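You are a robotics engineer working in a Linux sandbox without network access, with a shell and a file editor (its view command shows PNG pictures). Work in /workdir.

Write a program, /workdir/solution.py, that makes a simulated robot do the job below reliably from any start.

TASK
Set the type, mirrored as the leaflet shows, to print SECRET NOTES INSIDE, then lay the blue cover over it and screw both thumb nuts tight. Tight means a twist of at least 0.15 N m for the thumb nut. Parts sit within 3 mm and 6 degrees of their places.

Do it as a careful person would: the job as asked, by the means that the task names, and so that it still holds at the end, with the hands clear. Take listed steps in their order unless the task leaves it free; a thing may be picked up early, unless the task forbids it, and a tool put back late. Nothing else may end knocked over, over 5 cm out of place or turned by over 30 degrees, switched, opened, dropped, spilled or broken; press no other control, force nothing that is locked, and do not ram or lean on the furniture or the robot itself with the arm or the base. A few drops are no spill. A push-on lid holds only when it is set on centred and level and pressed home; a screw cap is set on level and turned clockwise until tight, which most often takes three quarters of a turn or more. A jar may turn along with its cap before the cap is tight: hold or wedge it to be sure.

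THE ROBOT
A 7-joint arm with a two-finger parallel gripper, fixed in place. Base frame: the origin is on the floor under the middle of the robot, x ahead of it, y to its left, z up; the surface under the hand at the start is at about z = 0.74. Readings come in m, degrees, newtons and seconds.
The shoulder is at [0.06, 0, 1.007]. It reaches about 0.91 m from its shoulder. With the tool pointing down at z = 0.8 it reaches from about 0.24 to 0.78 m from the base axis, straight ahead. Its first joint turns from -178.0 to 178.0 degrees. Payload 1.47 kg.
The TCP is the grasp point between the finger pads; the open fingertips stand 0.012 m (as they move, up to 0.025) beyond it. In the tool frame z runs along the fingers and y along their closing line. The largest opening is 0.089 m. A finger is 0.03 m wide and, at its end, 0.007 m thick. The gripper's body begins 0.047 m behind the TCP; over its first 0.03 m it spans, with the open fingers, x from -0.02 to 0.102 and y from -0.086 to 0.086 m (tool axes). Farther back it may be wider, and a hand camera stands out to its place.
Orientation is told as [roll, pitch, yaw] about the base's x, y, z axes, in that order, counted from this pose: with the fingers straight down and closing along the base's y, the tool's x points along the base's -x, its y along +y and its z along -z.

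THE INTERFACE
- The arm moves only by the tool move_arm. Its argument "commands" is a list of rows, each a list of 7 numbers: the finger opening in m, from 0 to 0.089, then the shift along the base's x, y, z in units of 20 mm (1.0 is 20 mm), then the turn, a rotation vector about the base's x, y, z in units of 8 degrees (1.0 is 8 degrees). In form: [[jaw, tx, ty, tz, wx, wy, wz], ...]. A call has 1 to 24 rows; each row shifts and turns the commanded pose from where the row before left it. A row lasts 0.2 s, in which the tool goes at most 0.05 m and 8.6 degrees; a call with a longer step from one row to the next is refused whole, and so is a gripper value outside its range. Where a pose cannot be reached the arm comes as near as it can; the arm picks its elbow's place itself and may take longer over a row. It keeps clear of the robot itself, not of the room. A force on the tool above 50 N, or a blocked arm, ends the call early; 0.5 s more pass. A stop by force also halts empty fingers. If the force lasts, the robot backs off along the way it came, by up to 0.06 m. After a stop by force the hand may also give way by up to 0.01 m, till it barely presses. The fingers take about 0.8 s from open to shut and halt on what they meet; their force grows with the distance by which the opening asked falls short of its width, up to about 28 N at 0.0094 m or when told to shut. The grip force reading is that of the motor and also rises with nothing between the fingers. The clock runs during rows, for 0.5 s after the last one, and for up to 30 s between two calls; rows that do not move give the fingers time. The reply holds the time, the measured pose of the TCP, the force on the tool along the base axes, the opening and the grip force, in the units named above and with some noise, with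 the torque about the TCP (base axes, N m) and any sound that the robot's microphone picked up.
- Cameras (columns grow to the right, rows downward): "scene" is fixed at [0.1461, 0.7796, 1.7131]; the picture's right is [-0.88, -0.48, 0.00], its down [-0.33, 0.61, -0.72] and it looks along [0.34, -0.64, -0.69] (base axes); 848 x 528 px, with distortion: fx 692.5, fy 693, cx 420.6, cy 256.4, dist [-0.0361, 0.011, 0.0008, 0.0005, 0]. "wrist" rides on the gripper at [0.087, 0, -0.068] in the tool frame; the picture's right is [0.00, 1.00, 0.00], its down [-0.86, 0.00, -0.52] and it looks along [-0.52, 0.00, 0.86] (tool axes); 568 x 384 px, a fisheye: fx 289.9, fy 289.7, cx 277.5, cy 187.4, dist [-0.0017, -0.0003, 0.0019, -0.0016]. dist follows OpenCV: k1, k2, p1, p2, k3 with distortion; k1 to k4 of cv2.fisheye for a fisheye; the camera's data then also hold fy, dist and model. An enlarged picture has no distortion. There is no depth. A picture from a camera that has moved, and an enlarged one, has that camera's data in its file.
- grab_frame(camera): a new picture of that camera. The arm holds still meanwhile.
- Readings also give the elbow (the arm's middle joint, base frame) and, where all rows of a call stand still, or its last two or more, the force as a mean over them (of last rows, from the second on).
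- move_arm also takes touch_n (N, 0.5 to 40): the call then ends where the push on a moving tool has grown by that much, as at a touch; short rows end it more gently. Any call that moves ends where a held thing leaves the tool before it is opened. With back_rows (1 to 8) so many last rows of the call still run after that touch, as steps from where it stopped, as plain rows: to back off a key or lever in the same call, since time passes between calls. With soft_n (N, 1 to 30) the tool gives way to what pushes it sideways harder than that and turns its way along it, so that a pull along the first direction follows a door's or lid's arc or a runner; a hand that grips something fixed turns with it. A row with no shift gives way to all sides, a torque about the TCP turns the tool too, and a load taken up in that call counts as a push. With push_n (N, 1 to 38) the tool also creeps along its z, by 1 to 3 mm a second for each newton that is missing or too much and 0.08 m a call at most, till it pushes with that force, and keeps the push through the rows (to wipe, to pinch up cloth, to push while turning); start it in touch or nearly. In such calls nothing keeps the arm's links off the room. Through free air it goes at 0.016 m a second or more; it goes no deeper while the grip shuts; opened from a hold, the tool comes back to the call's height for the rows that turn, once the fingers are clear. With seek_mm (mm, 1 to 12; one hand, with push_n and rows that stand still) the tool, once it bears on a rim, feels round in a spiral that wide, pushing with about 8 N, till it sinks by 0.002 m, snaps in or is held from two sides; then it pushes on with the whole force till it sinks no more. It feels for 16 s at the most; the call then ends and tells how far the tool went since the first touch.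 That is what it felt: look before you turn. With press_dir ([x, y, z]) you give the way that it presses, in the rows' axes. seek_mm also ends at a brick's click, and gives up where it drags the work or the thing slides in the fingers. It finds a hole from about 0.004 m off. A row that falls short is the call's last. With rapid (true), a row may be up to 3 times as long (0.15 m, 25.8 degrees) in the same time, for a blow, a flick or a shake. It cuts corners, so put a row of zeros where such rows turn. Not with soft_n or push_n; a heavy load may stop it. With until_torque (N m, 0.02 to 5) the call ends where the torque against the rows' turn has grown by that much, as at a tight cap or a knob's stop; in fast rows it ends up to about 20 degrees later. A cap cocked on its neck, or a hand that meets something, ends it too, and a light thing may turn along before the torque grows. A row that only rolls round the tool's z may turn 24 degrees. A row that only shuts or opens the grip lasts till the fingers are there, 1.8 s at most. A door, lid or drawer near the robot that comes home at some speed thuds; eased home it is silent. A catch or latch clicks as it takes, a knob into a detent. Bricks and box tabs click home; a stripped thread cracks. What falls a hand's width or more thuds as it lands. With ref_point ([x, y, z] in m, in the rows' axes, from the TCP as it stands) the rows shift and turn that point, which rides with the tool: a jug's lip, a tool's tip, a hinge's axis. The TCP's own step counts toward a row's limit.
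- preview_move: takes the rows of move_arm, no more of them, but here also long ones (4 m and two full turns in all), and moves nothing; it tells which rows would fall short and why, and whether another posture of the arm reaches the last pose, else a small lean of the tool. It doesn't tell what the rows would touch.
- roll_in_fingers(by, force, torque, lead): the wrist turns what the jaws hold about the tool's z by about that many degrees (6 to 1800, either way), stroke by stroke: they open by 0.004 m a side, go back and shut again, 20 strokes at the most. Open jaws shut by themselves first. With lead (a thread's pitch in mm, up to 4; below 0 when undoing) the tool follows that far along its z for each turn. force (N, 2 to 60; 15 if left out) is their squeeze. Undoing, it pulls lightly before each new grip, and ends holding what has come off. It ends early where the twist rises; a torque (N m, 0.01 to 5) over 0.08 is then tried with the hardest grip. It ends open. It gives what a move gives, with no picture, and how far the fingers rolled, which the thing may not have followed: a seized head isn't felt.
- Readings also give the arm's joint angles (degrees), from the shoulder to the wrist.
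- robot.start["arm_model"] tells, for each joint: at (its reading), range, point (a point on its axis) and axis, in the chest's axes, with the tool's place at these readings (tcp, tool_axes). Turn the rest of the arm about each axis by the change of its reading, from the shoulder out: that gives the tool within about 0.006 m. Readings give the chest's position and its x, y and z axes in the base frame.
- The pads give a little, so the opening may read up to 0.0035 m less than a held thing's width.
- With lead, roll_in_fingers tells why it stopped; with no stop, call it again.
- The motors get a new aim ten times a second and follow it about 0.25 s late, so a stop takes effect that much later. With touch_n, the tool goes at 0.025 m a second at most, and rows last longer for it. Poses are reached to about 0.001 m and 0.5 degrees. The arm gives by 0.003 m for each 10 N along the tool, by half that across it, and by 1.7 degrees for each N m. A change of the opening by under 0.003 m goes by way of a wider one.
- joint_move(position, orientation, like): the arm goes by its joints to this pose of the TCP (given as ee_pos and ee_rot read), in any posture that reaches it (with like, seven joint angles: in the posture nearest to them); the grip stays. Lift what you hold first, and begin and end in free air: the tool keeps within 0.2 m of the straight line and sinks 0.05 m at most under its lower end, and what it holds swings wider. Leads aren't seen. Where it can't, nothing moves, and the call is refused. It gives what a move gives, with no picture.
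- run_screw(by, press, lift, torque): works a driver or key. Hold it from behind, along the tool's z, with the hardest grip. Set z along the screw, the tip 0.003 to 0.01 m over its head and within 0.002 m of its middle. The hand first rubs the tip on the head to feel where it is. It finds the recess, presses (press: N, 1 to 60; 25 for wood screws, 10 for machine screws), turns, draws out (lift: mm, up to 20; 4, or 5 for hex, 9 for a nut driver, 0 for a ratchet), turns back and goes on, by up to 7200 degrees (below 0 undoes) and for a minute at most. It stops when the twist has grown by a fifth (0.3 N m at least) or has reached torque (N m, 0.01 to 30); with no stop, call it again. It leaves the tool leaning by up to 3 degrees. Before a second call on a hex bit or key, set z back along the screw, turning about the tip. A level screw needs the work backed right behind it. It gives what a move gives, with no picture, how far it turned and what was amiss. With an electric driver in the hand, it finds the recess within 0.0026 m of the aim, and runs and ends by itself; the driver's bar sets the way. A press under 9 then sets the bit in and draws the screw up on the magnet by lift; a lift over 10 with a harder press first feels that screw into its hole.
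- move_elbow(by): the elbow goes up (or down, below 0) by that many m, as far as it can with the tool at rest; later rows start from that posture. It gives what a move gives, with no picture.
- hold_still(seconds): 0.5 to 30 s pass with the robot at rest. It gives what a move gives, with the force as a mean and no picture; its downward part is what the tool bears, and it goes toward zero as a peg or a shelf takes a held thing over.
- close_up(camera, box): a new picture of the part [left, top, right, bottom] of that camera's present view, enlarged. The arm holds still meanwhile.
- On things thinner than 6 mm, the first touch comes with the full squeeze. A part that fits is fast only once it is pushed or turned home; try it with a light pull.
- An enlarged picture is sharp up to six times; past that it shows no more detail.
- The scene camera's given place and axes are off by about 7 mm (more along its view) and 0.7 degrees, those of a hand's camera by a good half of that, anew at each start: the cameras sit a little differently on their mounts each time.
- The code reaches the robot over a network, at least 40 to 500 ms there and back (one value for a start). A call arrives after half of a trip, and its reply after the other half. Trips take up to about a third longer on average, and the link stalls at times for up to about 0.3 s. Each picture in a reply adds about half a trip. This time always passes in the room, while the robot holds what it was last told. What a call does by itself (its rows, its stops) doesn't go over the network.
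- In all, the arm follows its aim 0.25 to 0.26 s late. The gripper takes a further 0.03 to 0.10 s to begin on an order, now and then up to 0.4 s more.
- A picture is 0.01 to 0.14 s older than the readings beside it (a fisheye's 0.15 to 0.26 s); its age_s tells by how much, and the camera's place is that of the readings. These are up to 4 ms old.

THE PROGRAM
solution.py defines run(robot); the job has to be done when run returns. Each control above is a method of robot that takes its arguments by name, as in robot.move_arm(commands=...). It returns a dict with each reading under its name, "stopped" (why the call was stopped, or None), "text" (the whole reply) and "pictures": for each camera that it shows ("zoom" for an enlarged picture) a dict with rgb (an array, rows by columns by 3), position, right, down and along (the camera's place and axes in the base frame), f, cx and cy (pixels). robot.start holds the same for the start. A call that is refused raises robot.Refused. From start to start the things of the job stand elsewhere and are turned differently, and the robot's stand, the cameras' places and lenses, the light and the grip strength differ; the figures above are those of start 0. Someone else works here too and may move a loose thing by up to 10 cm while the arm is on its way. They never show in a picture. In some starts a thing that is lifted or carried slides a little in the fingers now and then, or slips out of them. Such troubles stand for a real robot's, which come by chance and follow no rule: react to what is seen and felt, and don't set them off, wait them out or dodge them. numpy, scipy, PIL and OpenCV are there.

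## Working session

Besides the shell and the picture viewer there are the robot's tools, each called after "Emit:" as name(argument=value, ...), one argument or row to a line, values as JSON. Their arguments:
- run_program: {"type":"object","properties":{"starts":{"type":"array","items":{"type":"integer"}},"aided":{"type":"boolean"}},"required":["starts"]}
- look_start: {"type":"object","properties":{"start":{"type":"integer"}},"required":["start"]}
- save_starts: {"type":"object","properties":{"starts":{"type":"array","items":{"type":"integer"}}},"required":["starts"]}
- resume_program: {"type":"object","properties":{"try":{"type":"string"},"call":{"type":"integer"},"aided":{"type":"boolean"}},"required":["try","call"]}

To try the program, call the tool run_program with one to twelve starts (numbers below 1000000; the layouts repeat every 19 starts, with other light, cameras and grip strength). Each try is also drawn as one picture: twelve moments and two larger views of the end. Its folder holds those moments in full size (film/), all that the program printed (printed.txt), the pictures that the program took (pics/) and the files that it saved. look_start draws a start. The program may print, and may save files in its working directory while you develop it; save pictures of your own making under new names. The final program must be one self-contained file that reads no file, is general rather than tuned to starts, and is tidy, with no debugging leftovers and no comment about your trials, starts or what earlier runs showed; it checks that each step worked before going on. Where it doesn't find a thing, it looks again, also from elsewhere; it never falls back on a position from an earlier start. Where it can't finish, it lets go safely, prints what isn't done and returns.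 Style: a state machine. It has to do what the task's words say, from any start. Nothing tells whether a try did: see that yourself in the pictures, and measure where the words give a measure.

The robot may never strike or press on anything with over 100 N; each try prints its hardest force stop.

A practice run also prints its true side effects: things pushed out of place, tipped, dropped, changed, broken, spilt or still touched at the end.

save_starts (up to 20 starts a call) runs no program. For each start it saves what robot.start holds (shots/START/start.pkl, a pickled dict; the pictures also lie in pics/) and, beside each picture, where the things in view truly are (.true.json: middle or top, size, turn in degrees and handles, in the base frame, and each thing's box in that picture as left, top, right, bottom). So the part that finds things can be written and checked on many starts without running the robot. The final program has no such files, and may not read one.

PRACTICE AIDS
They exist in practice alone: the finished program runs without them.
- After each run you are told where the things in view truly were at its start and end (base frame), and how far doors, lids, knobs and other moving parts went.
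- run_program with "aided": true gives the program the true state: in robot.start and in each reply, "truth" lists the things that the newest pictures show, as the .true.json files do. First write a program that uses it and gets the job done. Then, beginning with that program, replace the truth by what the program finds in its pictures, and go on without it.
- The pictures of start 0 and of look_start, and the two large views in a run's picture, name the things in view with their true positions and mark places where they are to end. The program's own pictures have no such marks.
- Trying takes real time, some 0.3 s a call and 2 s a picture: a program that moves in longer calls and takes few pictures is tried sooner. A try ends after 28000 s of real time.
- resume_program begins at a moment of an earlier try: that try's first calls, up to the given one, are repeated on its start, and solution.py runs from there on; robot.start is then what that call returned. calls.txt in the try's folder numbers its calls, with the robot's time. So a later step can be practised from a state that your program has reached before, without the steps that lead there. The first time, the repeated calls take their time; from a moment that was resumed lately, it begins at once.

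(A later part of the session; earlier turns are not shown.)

```bash
cd /workdir && cat src/c_arm.py src/d_world.py
```

```text
# ---------------------------------------------------------------- the arm

class Arm:
    """Moves and pictures. It keeps the measured pose, and the aim from which rows count."""

    def __init__(self, robot):
        self.robot = robot
        self.lens = robot.start["pictures"]["wrist"]
        self.mount = np.zeros(6)
        self.white = np.ones(3, np.float32)
        self.bias = np.zeros(3)
        self.jaw = OPEN
        self.calls = 0  #DBG
        self.note(robot.start)

    def note(self, reply, aim=None):
        """Take in a reply; False if the call was stopped or fell short."""
        self.reply = reply
        roll, pitch, yaw = reply["ee_rot"]
        self.pose = frame(reply["ee_pos"] + self.bias, yaw, pitch, roll)
        self.width = reply["width"]
        done = not reply["stopped"] and "out of reach" not in reply["text"]
        self.aim = aim if done and aim is not None else self.pose
        extra = [l[:150] for l in reply['text'].split('\n') if not l.startswith(('time', 'ee_', 'contact_f', 'ft_t', 'width', 'finger_f', 'joint', 'elbow', 'chest', 'mean force'))]  #DBG
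        log('   #%d' % self.calls, 't', reply['time'], place_of(self.pose), reply['ee_rot'], 'e', ((place_of(self.pose) - place_of(self.aim)) * 1000).round(1), 'F', reply['contact_force'], 'Tz', reply['ft_torque'][2], 'w', reply['width'], 'q', [round(q) for q in reply['joint angles']], *extra); self.calls += 1  #DBG
        return done

    def send(self, rows, **options):
        """Run rows of (shift, turn); False if they were stopped or fell short."""
        for first in range(0, len(rows), 24):
            aim, commands = self.aim.copy(), []
            for shift, turn in rows[first:first + 24]:
                aim[:3, 3] += shift
                aim[:3, :3] = Rotation.from_rotvec(turn, degrees=True).as_matrix() @ aim[:3, :3]
                commands.append([float(x) for x in (self.jaw, *shift / 0.02, *turn / 8)])
            reply = self.robot.move_arm(commands=commands, **options)
            if not self.note(reply, None if "push_n" in options else aim):
                return False
        return True

    def follow(self, poses, rest=0, **options):
        rows = []
        for shift, turn in map(step_from, [self.aim] + poses, poses):
            count = int(max(np.linalg.norm(shift) / 0.049, np.linalg.norm(turn) / 8.5)) + 1
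            rows += [(shift / count, turn / count)] * count
        done = self.send(rows + [STILL] * rest, **options)
        if done and rest:
            self.aim = shifted(self.aim, 0.2 * (place_of(self.pose) - place_of(self.aim)))
        return done

    def go(self, goal, rest=0, **options):
        return self.follow(between(self.aim, goal), rest, **options)

    def feel(self, goal, force=5.0, stride=0.005, rest=0):
        """Go slowly and stop at a touch; False if something was touched."""
        return self.follow(between(self.aim, goal, stride), rest, touch_n=force)

    def lower(self, by, force, stride=0.0025):
        """Go straight down and stop at a touch; False if something was touched."""
        count = int(by / stride) + 1
        return self.send([(-by / count * UP, np.zeros(3))] * count, touch_n=force)

    def withdraw(self, by):
        """Ease off the push and go straight up; False if what is held sticks."""
        self.send([(GIVE * np.clip(self.reply["contact_force"][2], 0, 10) * UP, np.zeros(3)), STILL])
        free = self.send([(by / 6 * UP, np.zeros(3))] * 6 + [STILL], touch_n=3.0)
        self.aim = self.pose
        return free

    def seek(self, width, force=8.0):
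        """Bear down and feel round, that many mm wide; False if it felt to no end."""
        return not self.send([STILL] * 3, push_n=force, seek_mm=width, press_dir=[0.0, 0.0, -1.0])

    def roll(self, by, stride=24.0, **options):
        """Turn about the tool's own axis, below 0 clockwise; False if that was stopped."""
        count = int(abs(by) / (stride - 0.1)) + 1
        return self.send([(np.zeros(3), by / count * self.aim[:3, 2])] * count, **options)

    def twist(self, torque):
        """Turn what is between the fingers clockwise until it takes that torque; False if it didn't."""
        reply = self.robot.roll_in_fingers(by=120, force=30, torque=torque, lead=1000 * THREAD)
        self.note(reply)
        self.jaw = self.width
        return "rose to the torque" in (reply["stopped"] or "")

    def settle(self, goal, tolerance=0.0003, tries=5, turn_tolerance=0.3):
        """Work off the little that the joints' friction leaves of a move."""
        for _ in range(tries):
            shift, turn = step_from(self.pose, goal)
            there = np.hypot(*shift[:2]) < tolerance and abs(shift[2]) < 0.0008
            blocked = np.linalg.norm(shift) > 0.01 or np.linalg.norm(self.reply["contact_force"]) > 4
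            if blocked or there and abs(turn).max() < turn_tolerance:
                break
            turn = np.clip(turn, -4, 4) * (abs(turn) > turn_tolerance / 2)
            self.send([(0.6 * shift, 0.8 * turn), STILL])

    def jump(self, goal):
        """Go by the joints, into the posture with the elbow up; False if there is no way."""
        like = [azimuth(place_of(goal)), 20, 0, 100, 0, 70, 180 - twist_of(goal)]
        try:
            reply = self.robot.joint_move(
                position=[float(x) for x in place_of(goal) - self.bias],
                orientation=[0.0, float(pitch_of(goal)), float(yaw_of(goal))],
                like=[float(x) for x in like])
        except self.robot.Refused:
            log("JUMP REFUSED", place_of(goal), yaw_of(goal), pitch_of(goal))  #DBG
            return False
        self.note(reply, goal)
        self.send([STILL])
        return True

    def mind_elbow(self, limit):
        """Bring the elbow back up if it has swung farther aside than that."""
        wrist = apply(self.pose, WRIST_BACK * UP)
        aside = frame(yaw=azimuth(wrist))[:3, 1] @ (self.reply["elbow"] - SHOULDER)
        if abs(aside) > limit:
            self.note(self.robot.move_elbow(by=0.2))

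    def is_tangled(self):
        """Whether the wrist has turned over or the first joints work against each other."""
        angles = self.reply["joint angles"]
        return angles[5] < 0 or abs(angles[4]) > 100 or abs(angles[2]) > 100

    def grip(self, jaw):
        self.jaw = jaw
        self.send([STILL])
        return self.width

    def look(self, point=None, half=142):
        """A whole wrist picture, or an enlarged one of half that many pixels around a point."""
        if point is None:
            picture = self.robot.grab_frame(camera="wrist")["pictures"]["wrist"]
        else:
            ray = CAMERA_AXES @ (apply(inverse(self.pose), point) - CAMERA_AT)
            size = np.array(self.lens["rgb"].shape[1::-1])
            middle = np.clip(pixels(self.lens, ray), half, size - half)
            box = [int(x) for x in (*(middle - half), *(middle + half))]
            picture = self.robot.close_up(camera="wrist", box=box)["pictures"]["zoom"]
        view = View(picture, self.width, self.mount, self.white)
        off = place_of(view.hand) - place_of(self.pose)
        log('   #%d picture' % self.calls, 'off', (off * 1000).round(1), 'opening', self.width); self.calls += 1  #DBG
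        self.bias = self.bias + 0.3 * np.clip(off, -0.001, 0.001)
        return view


# ---------------------------------------------------------------- what lies where, and how to take it

def solid(box, spacing=0.004):
    return grid(*[np.linspace(low, high, int((high - low) / spacing) + 2) for low, high in zip(*box)])


def slab(half, low, high, spacing=0.005):
    return solid(((-half[0], -half[1], low), (half[0], half[1], high)), spacing)


BLOCK_SOLID = np.r_[solid(FOOT), solid((STEM[0], (*STEM[1][:2], LETTER_HEIGHT)))]
NUT_SOLID = np.concatenate([circle(r, z) for r in (0.007, NUT_RADIUS) for z in (0, 0.006, NUT_HEIGHT)])
PLATE_SOLID = np.concatenate([slab(PLATE_HALF, 0.008, PLATE_TOP), *(
    slab((0.004, 0.004), PLATE_TOP, STUD_TOP) + (x, 0, 0) for x in (STUD_X, -STUD_X))])
COVER_SOLID = np.r_[slab(COVER_BODY, 0, COVER_THICK), slab(COVER_TAB, 0, COVER_THICK)]
REST_SOLID = slab(REST_HALF, -0.008, 0)
SOLIDS = {"nut": NUT_SOLID, "stray nut": NUT_SOLID, "cover": COVER_SOLID}


def solid_of(kind):
    return SOLIDS.get(kind, BLOCK_SOLID)


def tent(leaflet):
    """Points of the leaflet's face and of the back that props it up."""
    face = apply(frame(roll=90 - LEAFLET_LEAN), grid(np.linspace(-LEAFLET_HALF, LEAFLET_HALF, 44),
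                                                     np.linspace(0, LEAFLET_SLOPE, 32), [0.0]))
    return apply(leaflet, np.r_[face, face * [1, -1, 1] + [0, 2 * face[:, 1].max(), 0]])


def gap(hand, opening, points):
    """The least distance between the hand and these points."""
    local = apply(inverse(hand), points)
    local = local[(abs(local[:, :2]) < 0.15).all(1)]
    boxes = hand_boxes(opening)
    outside = np.maximum(boxes[:, :1] - local, local - boxes[:, 1:]).clip(0)
    return np.linalg.norm(outside, axis=-1).min(initial=0.05)


@dataclass
class Grasp:
    """A hand pose, the opening on the way in, the width to expect, and whether the thing can go
    to its place like that or has to be put down and taken anew. For a stray thing, the place is
    any on the table where it stands; its pose in the hand and the pitch to put it down are given."""
    hand: np.ndarray
    opening: float
    width: float
    final: bool
    hold: np.ndarray = None
    release: float = None


def corner_grasp(pose, yaw, pitch, ahead, height, width):
    """The hand, pitched, with its lowest fingertip corner so far past the thing's axis."""
    side = -1 if pitch < 0 else 1
    return (frame(place_of(pose), yaw) @ frame((side * ahead, 0, height), pitch=pitch)
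            @ frame((-side * 0.015, 0, fingertip(width))))


PITCHES = (0, 15, -15, 25, 35, 45, 55, 65)


def block_grasps(block):
    """Ways to take a standing block, the better ones first."""
    for skew, lift in itertools.product((0, 15, -15, 30, -30, 45), (0.0, 0.006)):
        for pitch, quarter in itertools.product(PITCHES, (0, 2, 1, 3)):
            width = 2 * STEM[1][1 - quarter % 2]
            hand = corner_grasp(block.pose, yaw_of(block.pose) + 90 * quarter + skew, pitch,
                                0.011 * (1 - abs(pitch) / 45), lift + (0.0105 if pitch else 0.0126), width)
            right_way = quarter == 0 or quarter == 2 and block.kind in SAME_BOTH_WAYS
            yield Grasp(hand, width + (0.019 if skew else 0.014), width,
                        right_way and not (skew or lift or pitch))


def nut_grasps(nut):
    """Ways to take a nut that lies flat, the better ones first."""
    for pitch, twist in itertools.product(PITCHES, sorted(range(30, 331, 15), key=lambda t: abs(t - 200))):
        width = 2 * NUT_RADIUS
        hand = corner_grasp(nut.pose, azimuth(place_of(nut.pose)) + twist, pitch,
                            0.003 if pitch else 0.015, 0.002, width)
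        yield Grasp(hand, 0.04, width, not pitch)


def cover_grasps(cover):
    """Ways to take the cover by a tab, with the camera above it, the better ones first."""
    for depth, pitch, turn in itertools.product((0.006, 0.002, -0.001), (0, 12, -12, 24), (0, 180)):
        tab = cover.pose @ frame(yaw=turn) @ frame((0.094, 0, 0))
        width = 2 * COVER_TAB[1]
        hand = corner_grasp(tab, yaw_of(tab), pitch, 0.015, -depth - 0.008 * np.sin(np.radians(abs(pitch))), width)
        yield Grasp(hand, 0.056, width, True)


def release_for(kind, hold, pitch):
    """The pitch at which to put down a stray thing, and the quarter turns that it then still
    lacks to stand."""
    lean = np.degrees(np.arctan2(hold[0, 2], hold[2, 2]))
    period, slack = (180, 40) if kind == "stray nut" else (360, 22)
    if abs(hold[1, 2]) > 0.5:
        return pitch, 1
    for rest in (0, 94, -94):
        for release in sorted(range(-28, 67, 2), key=lambda r: abs(wrap(lean + r - rest, period))):
            if abs(wrap(lean + release - rest, period)) > slack:
                break
            hand = frame(pitch=release)
            if lowest(hand, hand_corners(0.03)) > lowest(hand @ hold, solid_of(kind)) + 0.002:
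                return release, abs(rest) // 94
    return pitch, 2


def stray_grasps(stray):
    """Ways to take a thing that lies anyhow, first those by which it can be stood up."""
    pose, ranked = stray.pose, []
    if stray.kind == "stray nut":
        pose = frame(place_of(pose), np.degrees(np.arctan2(pose[1, 2], pose[0, 2])), lean_of(pose))
    points = apply(pose, solid_of(stray.kind))
    middle = (points.min(0) + points.max(0)) / 2
    ground = frame((*middle[:2], points[:, 2].min()))
    lines = [axis for axis in np.r_[pose[:3, :3].T, -pose[:3, :3].T] if abs(axis[2]) < 0.75]
    if stray.kind == "stray nut" and abs(pose[2, 2]) > 0.9:
        lines = circle(1, 0) @ pose[:3, :3].T
    for line in lines:
        yaw, roll = np.degrees([np.arctan2(-line[0], line[1]), np.arcsin(line[2])])
        aligned = frame(middle, yaw, roll=-roll) @ inverse(frame(middle, yaw)) @ pose
        for pitch, ahead, height in itertools.product(
                (0, -15, -25, 25, 40, 55), (0.015, 0.008, 0.0, 0.022, 0.03), (0.002, 0.008, 0.014, 0.02)):
            hand = corner_grasp(ground, yaw, pitch, ahead, height, 0.02)
            local = apply(inverse(hand), points)
            pad = local[(abs(local[:, 0]) < 0.015) & (local[:, 2] > -fingertip(0.02))]
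            if len(pad) < 0.2 * len(points):
                continue
            hand = hand @ frame((0, (pad[:, 1].min() + pad[:, 1].max()) / 2, 0))
            hold, width = inverse(hand) @ aligned, np.ptp(pad[:, 1])
            release, turns = release_for(stray.kind, hold, pitch)
            stands = turns == 0
            cost = (3 * turns + 4 * (not is_sideways(hand)) + abs(roll) / 15 + abs(pitch) / 100
                    + 4 * max(0, 0.5 - len(pad) / len(points))
                    + stands * (1 - abs((frame(pitch=release) @ hold)[2, 2])) * 10)
            ranked += [(cost + extra, Grasp(hand, width + gape, width, stands, hold, release))
                       for gape, extra in ((0.016, 0), (0.007, 4))]
    return [grasp for _, grasp in sorted(ranked, key=lambda entry: entry[0])]


def is_same(old, new):
    if "cover" in (old.kind, new.kind) or old.kind in STRAY_PARTS:
        return old.kind == new.kind == "cover"
    return apart(old.pose, new.pose) < 0.016


class World:
    """What is known of the table."""

    def __init__(self):
        self.table = 0.74
        self.plate = self.rest = None
        self.leaflet = np.zeros((0, 3))
        self.things = []
        self.ground = []
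        self.set_cells = []
        self.type = {}
        self.covered = False
        self.tight = []
        self.blobs = []
        self.foreign = []

    def cell(self, index):
        return self.plate @ frame((*CELLS[index][1:], CELL_FLOOR))

    def stud(self, side):
        return self.plate @ frame((side * STUD_X, 0, 0))

    def loose(self, kind):
        return [thing for thing in self.things if thing.kind == kind]

    def forget(self, thing):
        self.things = [other for other in self.things if other is not thing]

    def learn(self, things):
        """Take note of things that were seen; they replace what was thought to be there."""
        for thing in things:
            self.things = [old for old in self.things if not is_same(old, thing)] + [thing]
            self.ground.append(place_of(thing.pose)[:2])

    def is_bare(self, pose):
        """Whether a place has bare table under it, as far as the big things go."""
        spreads = [(self.plate, PLATE_HALF), (self.rest, REST_HALF)]
        spreads += [(cover.pose, half) for cover in self.loose("cover") for half in (COVER_BODY, COVER_TAB)]
        return all(under is None or (abs(apply(inverse(under), place_of(pose))[:2]) > half).any()
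                   for under, half in spreads)

    def within_work(self, points, margin):
        """Whether these places lie among those where the job's things were seen."""
        area = cv2.convexHull(np.float32(self.ground + list(apply(self.plate, PLATE_RIM[::9, 0])[:, :2])) * 1000)
        return [cv2.pointPolygonTest(area, tuple(point[:2] * 1000), True) > -1000 * margin for point in points]

    def unexplained(self, view):
        """A picture's wood and brass that nothing known accounts for, and the pixels that count."""
        blocks = [self.cell(index) for index in self.set_cells]
        blocks += [thing.pose for thing in self.things if thing.kind not in SOLIDS]
        nuts = [thing.pose for thing in self.things if thing.kind.endswith("nut")]
        nuts += [raised(self.stud(side), NUT_SEAT) for side in self.tight]
        known = [self.leaflet, *map(block_corners, blocks), *map(nut_corners, nuts)]
        bare = [apply(pose, RUBBER_CORNERS[1::2] * [0.8, 0.8, 1]) for pose in blocks if pose[2, 2] > 0.99]
        if self.rest is not None:
            known.append(apply(self.rest, slab(np.add(REST_HALF, 0.009), -COVER_REST, 0, 1)))
        bare += [apply(cover.pose @ frame((0, y, 0)), slab((COVER_BODY[0], 0.006), COVER_THICK, COVER_THICK, 1))
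                 for cover in self.loose("cover") for y in (0.0185, -0.0185)]
        known, bare = (np.any([np.zeros(view.grey.shape), *map(view.silhouette, shapes)], 0) for shapes in (known, bare))
        size = 2 * round(0.0012 * view.scale(view.eye * [1, 1, 0] + self.table * UP)) + 1
        known = cv2.dilate(np.uint8(known), np.ones((size, size))) > 0
        warm = np.clip((view.warmth - 0.1) / 0.12, 0, 1)
        counts = (view.clear > 0) & (~known | bare & (warm > 0.8))
        return warm * counts, counts

    def obstacles(self, but=None):
        clouds = [self.leaflet, apply(self.plate, PLATE_SOLID)]
        clouds += [apply(self.cell(index), BLOCK_SOLID) for index in self.set_cells]
        clouds += [apply(thing.pose, solid_of(thing.kind)) for thing in self.things if thing is not but]
        clouds += [apply(raised(self.stud(side), NUT_SEAT), NUT_SOLID) for side in self.tight]
        if self.covered:
            clouds.append(apply(raised(self.plate, COVER_SEAT), COVER_SOLID))
        if self.rest is not None:
            clouds.append(apply(self.rest, REST_SOLID))
        return np.concatenate(clouds)

    def has_room(self, hand, opening, obstacles, margin=0.003):
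        """Whether the hand can come down to that pose and leave it again."""
        poses = [raised(hand, by) for by in (0, 0.02, APPROACH)]
        return (all(reachable(pose) for pose in poses)
                and lowest(hand, hand_corners(0.03)) > self.table - 0.0002
                and all(gap(pose, opening, obstacles) > margin for pose in poses[:2])
                and all(gap(pose, opening, self.leaflet) > 0.008 for pose in poses))

    def grasp_for(self, thing, margin=0.003, skip=0):
        """The best way to take a thing that has room, or a later one."""
        obstacles = self.obstacles(but=thing)
        ways = {"nut": nut_grasps, "cover": cover_grasps}.get(
            thing.kind, stray_grasps if thing.kind in STRAY_PARTS else block_grasps)
        roomy = (grasp for grasp in ways(thing) if self.has_room(grasp.hand, grasp.opening, obstacles, margin)
                 and gap(grasp.hand, grasp.width - 0.002, obstacles) > margin / 2)
        return [None, *itertools.islice(roomy, skip + 1)][-1]

    def free_places(self, near):
        """Places among the work, where there is table, that have room around them."""
        spots = grid(np.arange(0.36, 0.75, 0.015), np.arange(-0.6, 0.6, 0.015))
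        spots = spots[self.within_work(spots, 0.01)]
        room = cKDTree(self.obstacles()[:, :2]).query(spots)[0]
        order = np.argsort(np.linalg.norm(spots - near[:2], axis=1) - 8 * np.minimum(room, 0.055))
        return [np.r_[spot, self.table] for spot in spots[order][room[order] > 0.025]]

    def parking(self, kind, hold, pitch, opening, near):
        """A hand pose that puts the held thing down where it is easy to take again."""
        obstacles, fallback = self.obstacles(), None
        hanging = frame(pitch=pitch) @ hold
        points = apply(hanging, solid_of(kind))
        underside = frame((*points.mean(0)[:2], points[:, 2].min()), round(yaw_of(hanging) / 90) * 90)
        checks = 0
        for spot, twist in itertools.product(self.free_places(near), (180, 225, 135, 270, 90, 0)):
            hand = frame(spot, azimuth(spot) + twist) @ inverse(underside) @ frame(pitch=pitch)
            if 50 < twist_of(hand) < 310 and is_sideways(hand) and self.has_room(hand, opening, obstacles, 0.008):
                fallback, checks = hand if fallback is None else fallback, checks + 1
                again = self.grasp_for(Thing(kind, hand @ hold), 0.001 if kind in STRAY_PARTS else 0.008)
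                if again and again.final and reachable(shifted(again.hand, 0.03 * spot * [1, 1, 0])):
                    return hand
                if checks > (8 if kind in STRAY_PARTS else 60):
                    break
        return fallback

    def gate(self, pose):
        """A pose near this one at which the arm has room to move by its joints."""
        place = place_of(pose)
        place[:2] *= min(1, GATE_REACH / np.hypot(*place[:2]))
        place[2] = max(place[2], self.table + GATE_HEIGHT)
        return frame(place, azimuth(place) + twist_of(pose), pitch_of(pose))

    def route(self, start, goal, opening):
        """Hand poses from here to there, above the things and clear of the leaflet."""
        lifted = raised(start, max(0, self.table + CARRY - start[2, 3]))
        hub = np.r_[0.52, np.clip((start[1, 3] + goal[1, 3]) / 2, -0.25, 0.25), max(lifted[2, 3], goal[2, 3])]
        hubs = [frame(hub, azimuth(hub) + twist_of(end), pitch_of(end)) for end in (start, goal)]
        ways = [[], hubs[:1], hubs[1:], hubs]
        if max(pitch_of(start), pitch_of(goal)) > 30 and abs(twist_of(start) - twist_of(goal)) > 30:
            upright = [frame(place_of(end), yaw_of(end), min(15, pitch_of(end))) for end in (lifted, goal)]
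            ways = [upright, upright[:1], upright[1:]] + ways
        for stops in ways:
            stops = [lifted, *stops, goal]
            poses = [pose for a, b in zip(stops, stops[1:]) for pose in between(a, b)]
            if all(reachable(pose, 0.008, 10) and gap(pose, opening, self.leaflet) > 0.008 for pose in poses[:-1]):
                break
        return (between(start, lifted) if lifted[2, 3] > start[2, 3] + 0.002 else []) + poses
```

```bash
cd /workdir && sed -n 1,330p src/e_job.py
```

```text
# ---------------------------------------------------------------- the job

class Stuck(Exception):
    """The job cannot go on."""


class Job:
    """The state machine: each state is a method that returns the next one."""

    def __init__(self, robot):
        self.arm, self.world = Arm(robot), World()
        self.tries = Counter()
        self.far_view = self.target = self.grasp = self.hold = None
        self.margin, self.width, self.misses, self.unsure = 0.0, 0.0, 0, False

    def run(self):
        state = self.locate
        try:
            while state:
                log("STATE", state.__name__, round(time.time() - self.t0), self.target and (self.target.kind, place_of(self.target.pose).round(4).tolist(), round(yaw_of(self.target.pose))))  #DBG
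                state = state()
        except (Stuck, self.arm.robot.Refused) as reason:
            self.give_up(reason)
    t0 = time.time()  #DBG

    def attempt(self, what, limit):
        """Count a try at the present step; gives how many came before it."""
        key = (what, len(self.world.set_cells), self.world.covered, len(self.world.tight))
        self.tries[key] += 1
        if self.tries[key] > limit:
            raise Stuck(f"could not {what}")
        return self.tries[key] - 1

    # -- moving and looking

    def travel(self, goal, rest=1):
        """Go over the things to a pose; False if the hand didn't get there. High poses near the
        base are reached by the joints, since straight moves there turn the shoulder over."""
        arm, world = self.arm, self.world
        opening = max(arm.width, arm.jaw)
        ends = np.array([place_of(arm.pose), place_of(goal)])
        gates = []
        if arm.is_tangled():
            gates = [(frame((x, 0, world.table + 0.29), 180),) * 2 for x in (0.54, 0.48, 0.6)]
        elif ends[:, 2].max() > world.table + GATE_HEIGHT and np.hypot(*ends.T[:2]).min() < GATE_REACH:
            gates = [(world.gate(arm.aim), world.gate(goal))]
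        for leave, enter in gates:
            if np.linalg.norm(step_from(arm.aim, leave)[0]) > 0.002:
                arm.follow(world.route(arm.aim, leave, opening))
            arm.mind_elbow(0.02 if arm.is_tangled() else 0.14)
            if arm.jump(enter):
                break
        arm.mind_elbow(0.14)
        return arm.follow(world.route(arm.aim, goal, opening), rest)

    def rise(self):
        pose = self.arm.aim
        goal = frame((*pose[:2, 3], max(pose[2, 3], self.world.table + CARRY)), yaw_of(pose), pitch_of(pose))
        return self.arm.go(goal, rest=1)

    def look_down(self, x, y, height=0.33, pitch=25, half=142, aside=(0.0, 0.0)):
        """A picture of the table around a place, from above it or as near as the arm gets."""
        world = self.world
        pose = camera_over([x + aside[0] + 0.004 * (20 - pitch), y + aside[1], world.table + height], 180, pitch)
        outward = place_of(pose) * [1, 1, 0]
        pose = shifted(pose, max(0, 0.28 / np.linalg.norm(outward) - 1) * outward)
        while (not reachable(pose) or gap(pose, OPEN, world.leaflet) < 0.03) and np.hypot(*pose[:2, 3]) > 0.35:
            pose = shifted(pose, -0.02 * outward)
        self.travel(pose, rest=2)
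        return self.arm.look((x, y, world.table + 0.02), half)

    def hide_type(self, view, above=PLATE_TOP):
        """Mark what the set type covers, as far as it stands above that height."""
        for index in self.world.set_cells:
            points = block_corners(np.eye(4))
            points[:, 2] = points[:, 2].clip(above - CELL_FLOOR)
            view.hide(apply(self.world.cell(index), points[0 if above == PLATE_TOP else 8:]))

    def track_plate(self, view):
        """Bring the plate's pose up to date; False if it isn't where it was."""
        world, view = self.world, view.copy()
        self.hide_type(view)
        covers = [cover.pose for cover in world.loose("cover")] + [raised(world.plate, COVER_SEAT)] * world.covered
        for cover, half in itertools.product(covers, (COVER_BODY, COVER_TAB)):
            view.hide(apply(cover, slab(np.add(half, 0.001), 0, COVER_THICK, 1)))
        pose, share = fit_plate(view, world.plate)
        log("plate", place_of(pose)[:2] * 1000, yaw_of(pose), "share", share)  #DBG
        if share > 0.45:
            world.plate = pose
        return share > 0.45

    def refind_plate(self):
        """Look for the plate from above, around where it was; gives the picture."""
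        world = self.world
        before = world.plate
        x, y, _ = place_of(before)
        for aside in ((0, 0), (-0.05, 0.12), (-0.05, -0.12)):
            view = self.look_down(x, y, pitch=40, half=190, aside=aside)
            view.hide(world.leaflet)
            for pose in (before, find_plate(view, world.table, (x, y), 0.28, yaw_of(before), 50)[0]):
                world.plate = pose
                if self.track_plate(view):
                    return view
            world.plate = before
        raise Stuck("the plate is not to be seen")

    def standing(self, view):
        """The blocks and nuts that stand on the table in a picture."""
        world = self.world
        things = [thing for thing in find_blocks(view, world.table) + find_nuts(view, world.table)
                  if world.is_bare(thing.pose)]
        log("seen", [(t.kind, *place_of(t.pose)[:2].round(4).tolist(), round(yaw_of(t.pose), 1), round(float(t.score), 3)) for t in things])  #DBG
        return things

    def notice(self, view):
        things = self.standing(view)
        self.world.learn(things)
        return things

    def suspect(self, views):
        """Note the patches of wood or brass in these pictures that nothing known explains."""
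        world = self.world
        for view in views:
            for blob in find_blobs(view, world.unexplained(view)[0], world.table + 0.015):
                if world.within_work([blob], 0.2)[0] and all(
                        np.linalg.norm(blob - other) > 0.025 for other in world.blobs + world.foreign):
                    world.blobs.append(blob)
        log("blobs", np.array(world.blobs))  #DBG

    def spot_cover(self, view, middle, half, heights=(COVER_REST, 0.0, 0.025, 0.04)):
        """Find the cover in a picture: on its seat, or at about one of these heights over the table."""
        world, view, fits = self.world, view.copy(), []
        self.hide_type(view, NUT_SEAT)
        guesses = [find_cover(view, world.table + height, middle, half)[0] for height in heights]
        for guess in guesses + [raised(world.plate, COVER_SEAT)] * bool(world.type):
            pose, share, found = fit_edges(view, view.blue, guess, cover_edges, FREE, (0.005, 0.003, 0.0015), 0.01)
            log("cover", place_of(pose), yaw_of(pose), lean_of(pose), share, found[3])  #DBG
            if share > 0.5 and found[3] > 50:
                fits.append(Thing("cover", pose, share))
        cover = max(fits, key=lambda fit: fit.score, default=None)
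        if cover:
            world.learn([cover])
            if world.rest is None:
                world.rest = find_rest(view, cover.pose, world.table)
                log("rest", place_of(world.rest))  #DBG
        return cover

    # -- states: getting to know the table

    def locate(self):
        """Find the leaflet, which is in the way, and the plate."""
        arm, world = self.arm, self.world
        side = (0.05, 0.25, -0.2, 0.05)[self.attempt("find the plate", 4)]
        if not arm.jump(camera_over([0.52, side, world.table + 0.44], 180, 55)):
            return self.locate
        picture = arm.look().picture
        rgb = np.float32(picture["rgb"][180:300, 120:450]).reshape(-1, 3) + 1
        arm.white = np.median(rgb / rgb.mean(1, keepdims=True), axis=0)
        self.far_view = View(picture, arm.width, arm.mount, arm.white)
        leaflet = find_leaflet(self.far_view, world.table)
        if leaflet is None:
            return self.locate
        world.leaflet = tent(leaflet)
        log("leaflet", place_of(leaflet), yaw_of(leaflet), arm.white)  #DBG
        if not arm.jump(camera_over([0.50, side, world.table + 0.46], 180, 31)):
            return self.locate
        view = arm.look()
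        view.hide(world.leaflet[:len(world.leaflet) // 2])
        world.plate, score = find_plate(view, world.table, (0.56, side), 0.48)
        log("plate found", place_of(world.plate), yaw_of(world.plate), score)  #DBG
        return self.calibrate if score > 0.4 else self.locate

    def calibrate(self):
        """Learn from the plate how the camera sits on the hand, then measure the leaflet anew."""
        arm, world = self.arm, self.world
        middle = apply(world.plate, (0, 0, PLATE_TOP))
        views = []
        for side, pitch in ((90, 0), (90, 48), (180, 15), (270, 48), (270, 0)):
            for yaw in np.linspace(side, 180, 10):
                sight = frame(yaw=yaw, pitch=pitch - 25)[:3, 2]
                far, near = (camera_over(middle + reach * sight, yaw, pitch) for reach in (0.25, 0.15))
                if reachable(far, -0.015) and arm.jump(far):
                    views.append(arm.look(middle, 160))
                    if not pitch:
                        arm.feel(near, rest=2)
                        views.append(arm.look(middle, 160))
                        arm.go(far)
                    break
        if len(views) < 5:
            return self.locate
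        mount, plate, share = calibrate(views, world.plate)
        if share < 0.4:
            return self.locate
        arm.mount, world.plate, world.table = mount, plate, plate[2, 3]
        self.far_view.set_mount(mount)
        leaflet = find_leaflet(self.far_view, world.table)
        if leaflet is not None:
            world.leaflet = tent(leaflet)
        return self.survey

    def missing(self):
        """What is still needed and not known to lie anywhere."""
        needed = Counter(letter for index, (letter, _, _) in enumerate(CELLS)
                         if index not in self.world.set_cells)
        needed.update(["nut"] * (2 - len(self.world.tight)) + ["cover"] * (not self.world.covered))
        return needed - Counter(thing.kind for thing in self.world.things)

    def survey(self):
        """Look the table over, tile by tile, until all that is needed has been seen."""
        world = self.world
        turn = self.attempt("find and reach all that is needed", 5)
        self.arm.jaw = OPEN
        world.things, world.foreign, views = [], [], []
        x, y, _ = place_of(world.plate)
        if not world.covered:
            self.spot_cover(self.look_down(x + 0.08, y, 0.36, 31, 190), (x + 0.08, y), 0.35)
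        if turn or world.set_cells:
            views.append(self.refind_plate())
        rows = (((0.76, 33), (0.57, 22), (0.38, 14)), ((0.82, 40), (0.66, 28), (0.48, 18), (0.32, 10)))[turn % 2]
        columns = y + 0.25 * (np.arange(len(rows) + 1) - len(rows) / 2)
        for number, (row, pitch) in enumerate(rows):
            for column in columns[::(-1) ** number]:
                if abs(column) < 0.66 and self.missing():
                    views.append(self.look_down(row, column, 0.33 - 0.015 * turn, pitch))
                    self.notice(views[-1])
        log("missing", dict(self.missing()))  #DBG
        if self.missing():
            self.suspect(views)
        return self.choose

    def look_around(self):
        """Something is amiss: look at the plate, and around the place where the thing was last."""
        world = self.world
        self.arm.jaw, self.hold, self.unsure = OPEN, None, False
        x, y, _ = place_of(self.target.pose)
        side = (-1) ** self.attempt("find the " + self.target.kind + " again", 24)
        views = [self.look_down(x, y, half=175, aside=(0.0, 0.1 * side))]
        if self.target.kind == "cover":
            self.spot_cover(views[0], (x, y), 0.35)
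        views.append(self.refind_plate())
        for view in views:
            self.notice(view)
        self.suspect(views)
        return self.choose

    def examine(self):
        """Look at an unexplained patch from three sides and find out what lies there, and how."""
        world = self.world
        self.attempt("tell what lies about", 40)
        self.arm.jaw = OPEN
        blob = world.blobs.pop(0)
        views = [self.look_down(*blob[:2], 0.22, 25, 80, aside)
                 for aside in ((-0.03, 0.09), (0.07, 0.0), (-0.03, -0.09))]
        world.things = [thing for thing in world.things
                        if thing.kind not in (*GLYPHS, "nut") or apart(thing.pose, frame(blob)) > 0.025]
        sightings = [thing for view in views for thing in self.standing(view)]
        world.learn([one for one, other in itertools.combinations(sightings, 2)
                     if one.kind == other.kind and apart(one.pose, other.pose) < 0.004])
        stray = fit_stray([(view, *world.unexplained(view)) for view in views], blob)
        if stray is None or stray.score < (0.8 if world.within_work([blob], 0.03)[0] else 0.9):
            world.foreign += [blob] * (stray is not None)
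            return self.choose
        log("stray", stray.kind, place_of(stray.pose), stray.pose[:3, 2].round(2), stray.pose[:3, 0].round(2), stray.score)  #DBG
        if (stray.kind == "stray nut" and world.covered and abs(stray.pose[2, 2]) > 0.97
                and apart(stray.pose, self.next_stud()) < 0.004):
            self.target, self.width, world.blobs = stray, 2 * NUT_RADIUS, []
            self.travel(self.nut_hand(NUT_GRIP + 0.03))
            return self.turn_nut
        world.things.append(stray)
        world.blobs = [other for other in world.blobs if np.linalg.norm(other - place_of(stray.pose)) > 0.03]
        return self.choose

    # -- states: taking things

    def next_cell(self):
        return min(set(range(len(CELLS))) - set(self.world.set_cells), default=None)

    def wanted(self):
        """The kind of thing that the job needs next."""
        if self.next_cell() is not None:
            return CELLS[self.next_cell()][0]
        return "nut" if self.world.covered else "cover"

    def choose(self):
        """Pick the thing that comes next, and of several alike the one that is easiest to take.
        If there is no room to take it, a neighbour has to go first."""
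        world, kind = self.world, self.wanted()
        if world.blobs:
            return self.examine
        if self.plan([thing for thing in world.things if thing.kind in STRAY_PARTS]):
            return self.fetch
        if self.next_cell() is None and len(world.type) < len(CELLS):
            return self.check_type
        if len(world.tight) == 2:
            return self.finish
        if self.plan(world.loose(kind)):
            return self.fetch
        if kind == "cover" or not world.loose(kind):
            return self.survey
        hemmed = world.loose(kind)[0]
        if self.plan([thing for thing in world.things if thing.kind in (*GLYPHS, "nut")
                      and apart(thing.pose, hemmed.pose) < 0.045]):
            return self.fetch
        hemmed.kind = "stray nut" if kind == "nut" else "stray block"
        return self.choose

    def plan(self, things):
        """Make one of these things the target; False if there is no way to take any."""
        for self.margin in (0.003, 0.0005):
            options = [(thing, self.world.grasp_for(thing, self.margin, 2 * self.misses)) for thing in things]
            options = [(thing, grasp) for thing, grasp in options if grasp]
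            if options:
                self.target, self.grasp = min(options, key=lambda option: (
                    not option[1].final, apart(option[0].pose, self.world.plate)))
                return True
        return False

    def fetch(self):
        """Go above the thing and look at it closely."""
        arm, world, kind = self.arm, self.world, self.target.kind
        looks = self.attempt("take the " + kind, 24)
        arm.jaw = self.grasp.opening
        above = raised(self.grasp.hand, APPROACH)
        self.travel(above, rest=2)
        if kind in STRAY_PARTS:
            return self.take
        world.forget(self.target)
        place = place_of(self.target.pose)
        if kind == "cover":
            view = arm.look(apply(above, (-0.06, 0, -0.085)), 170)
```

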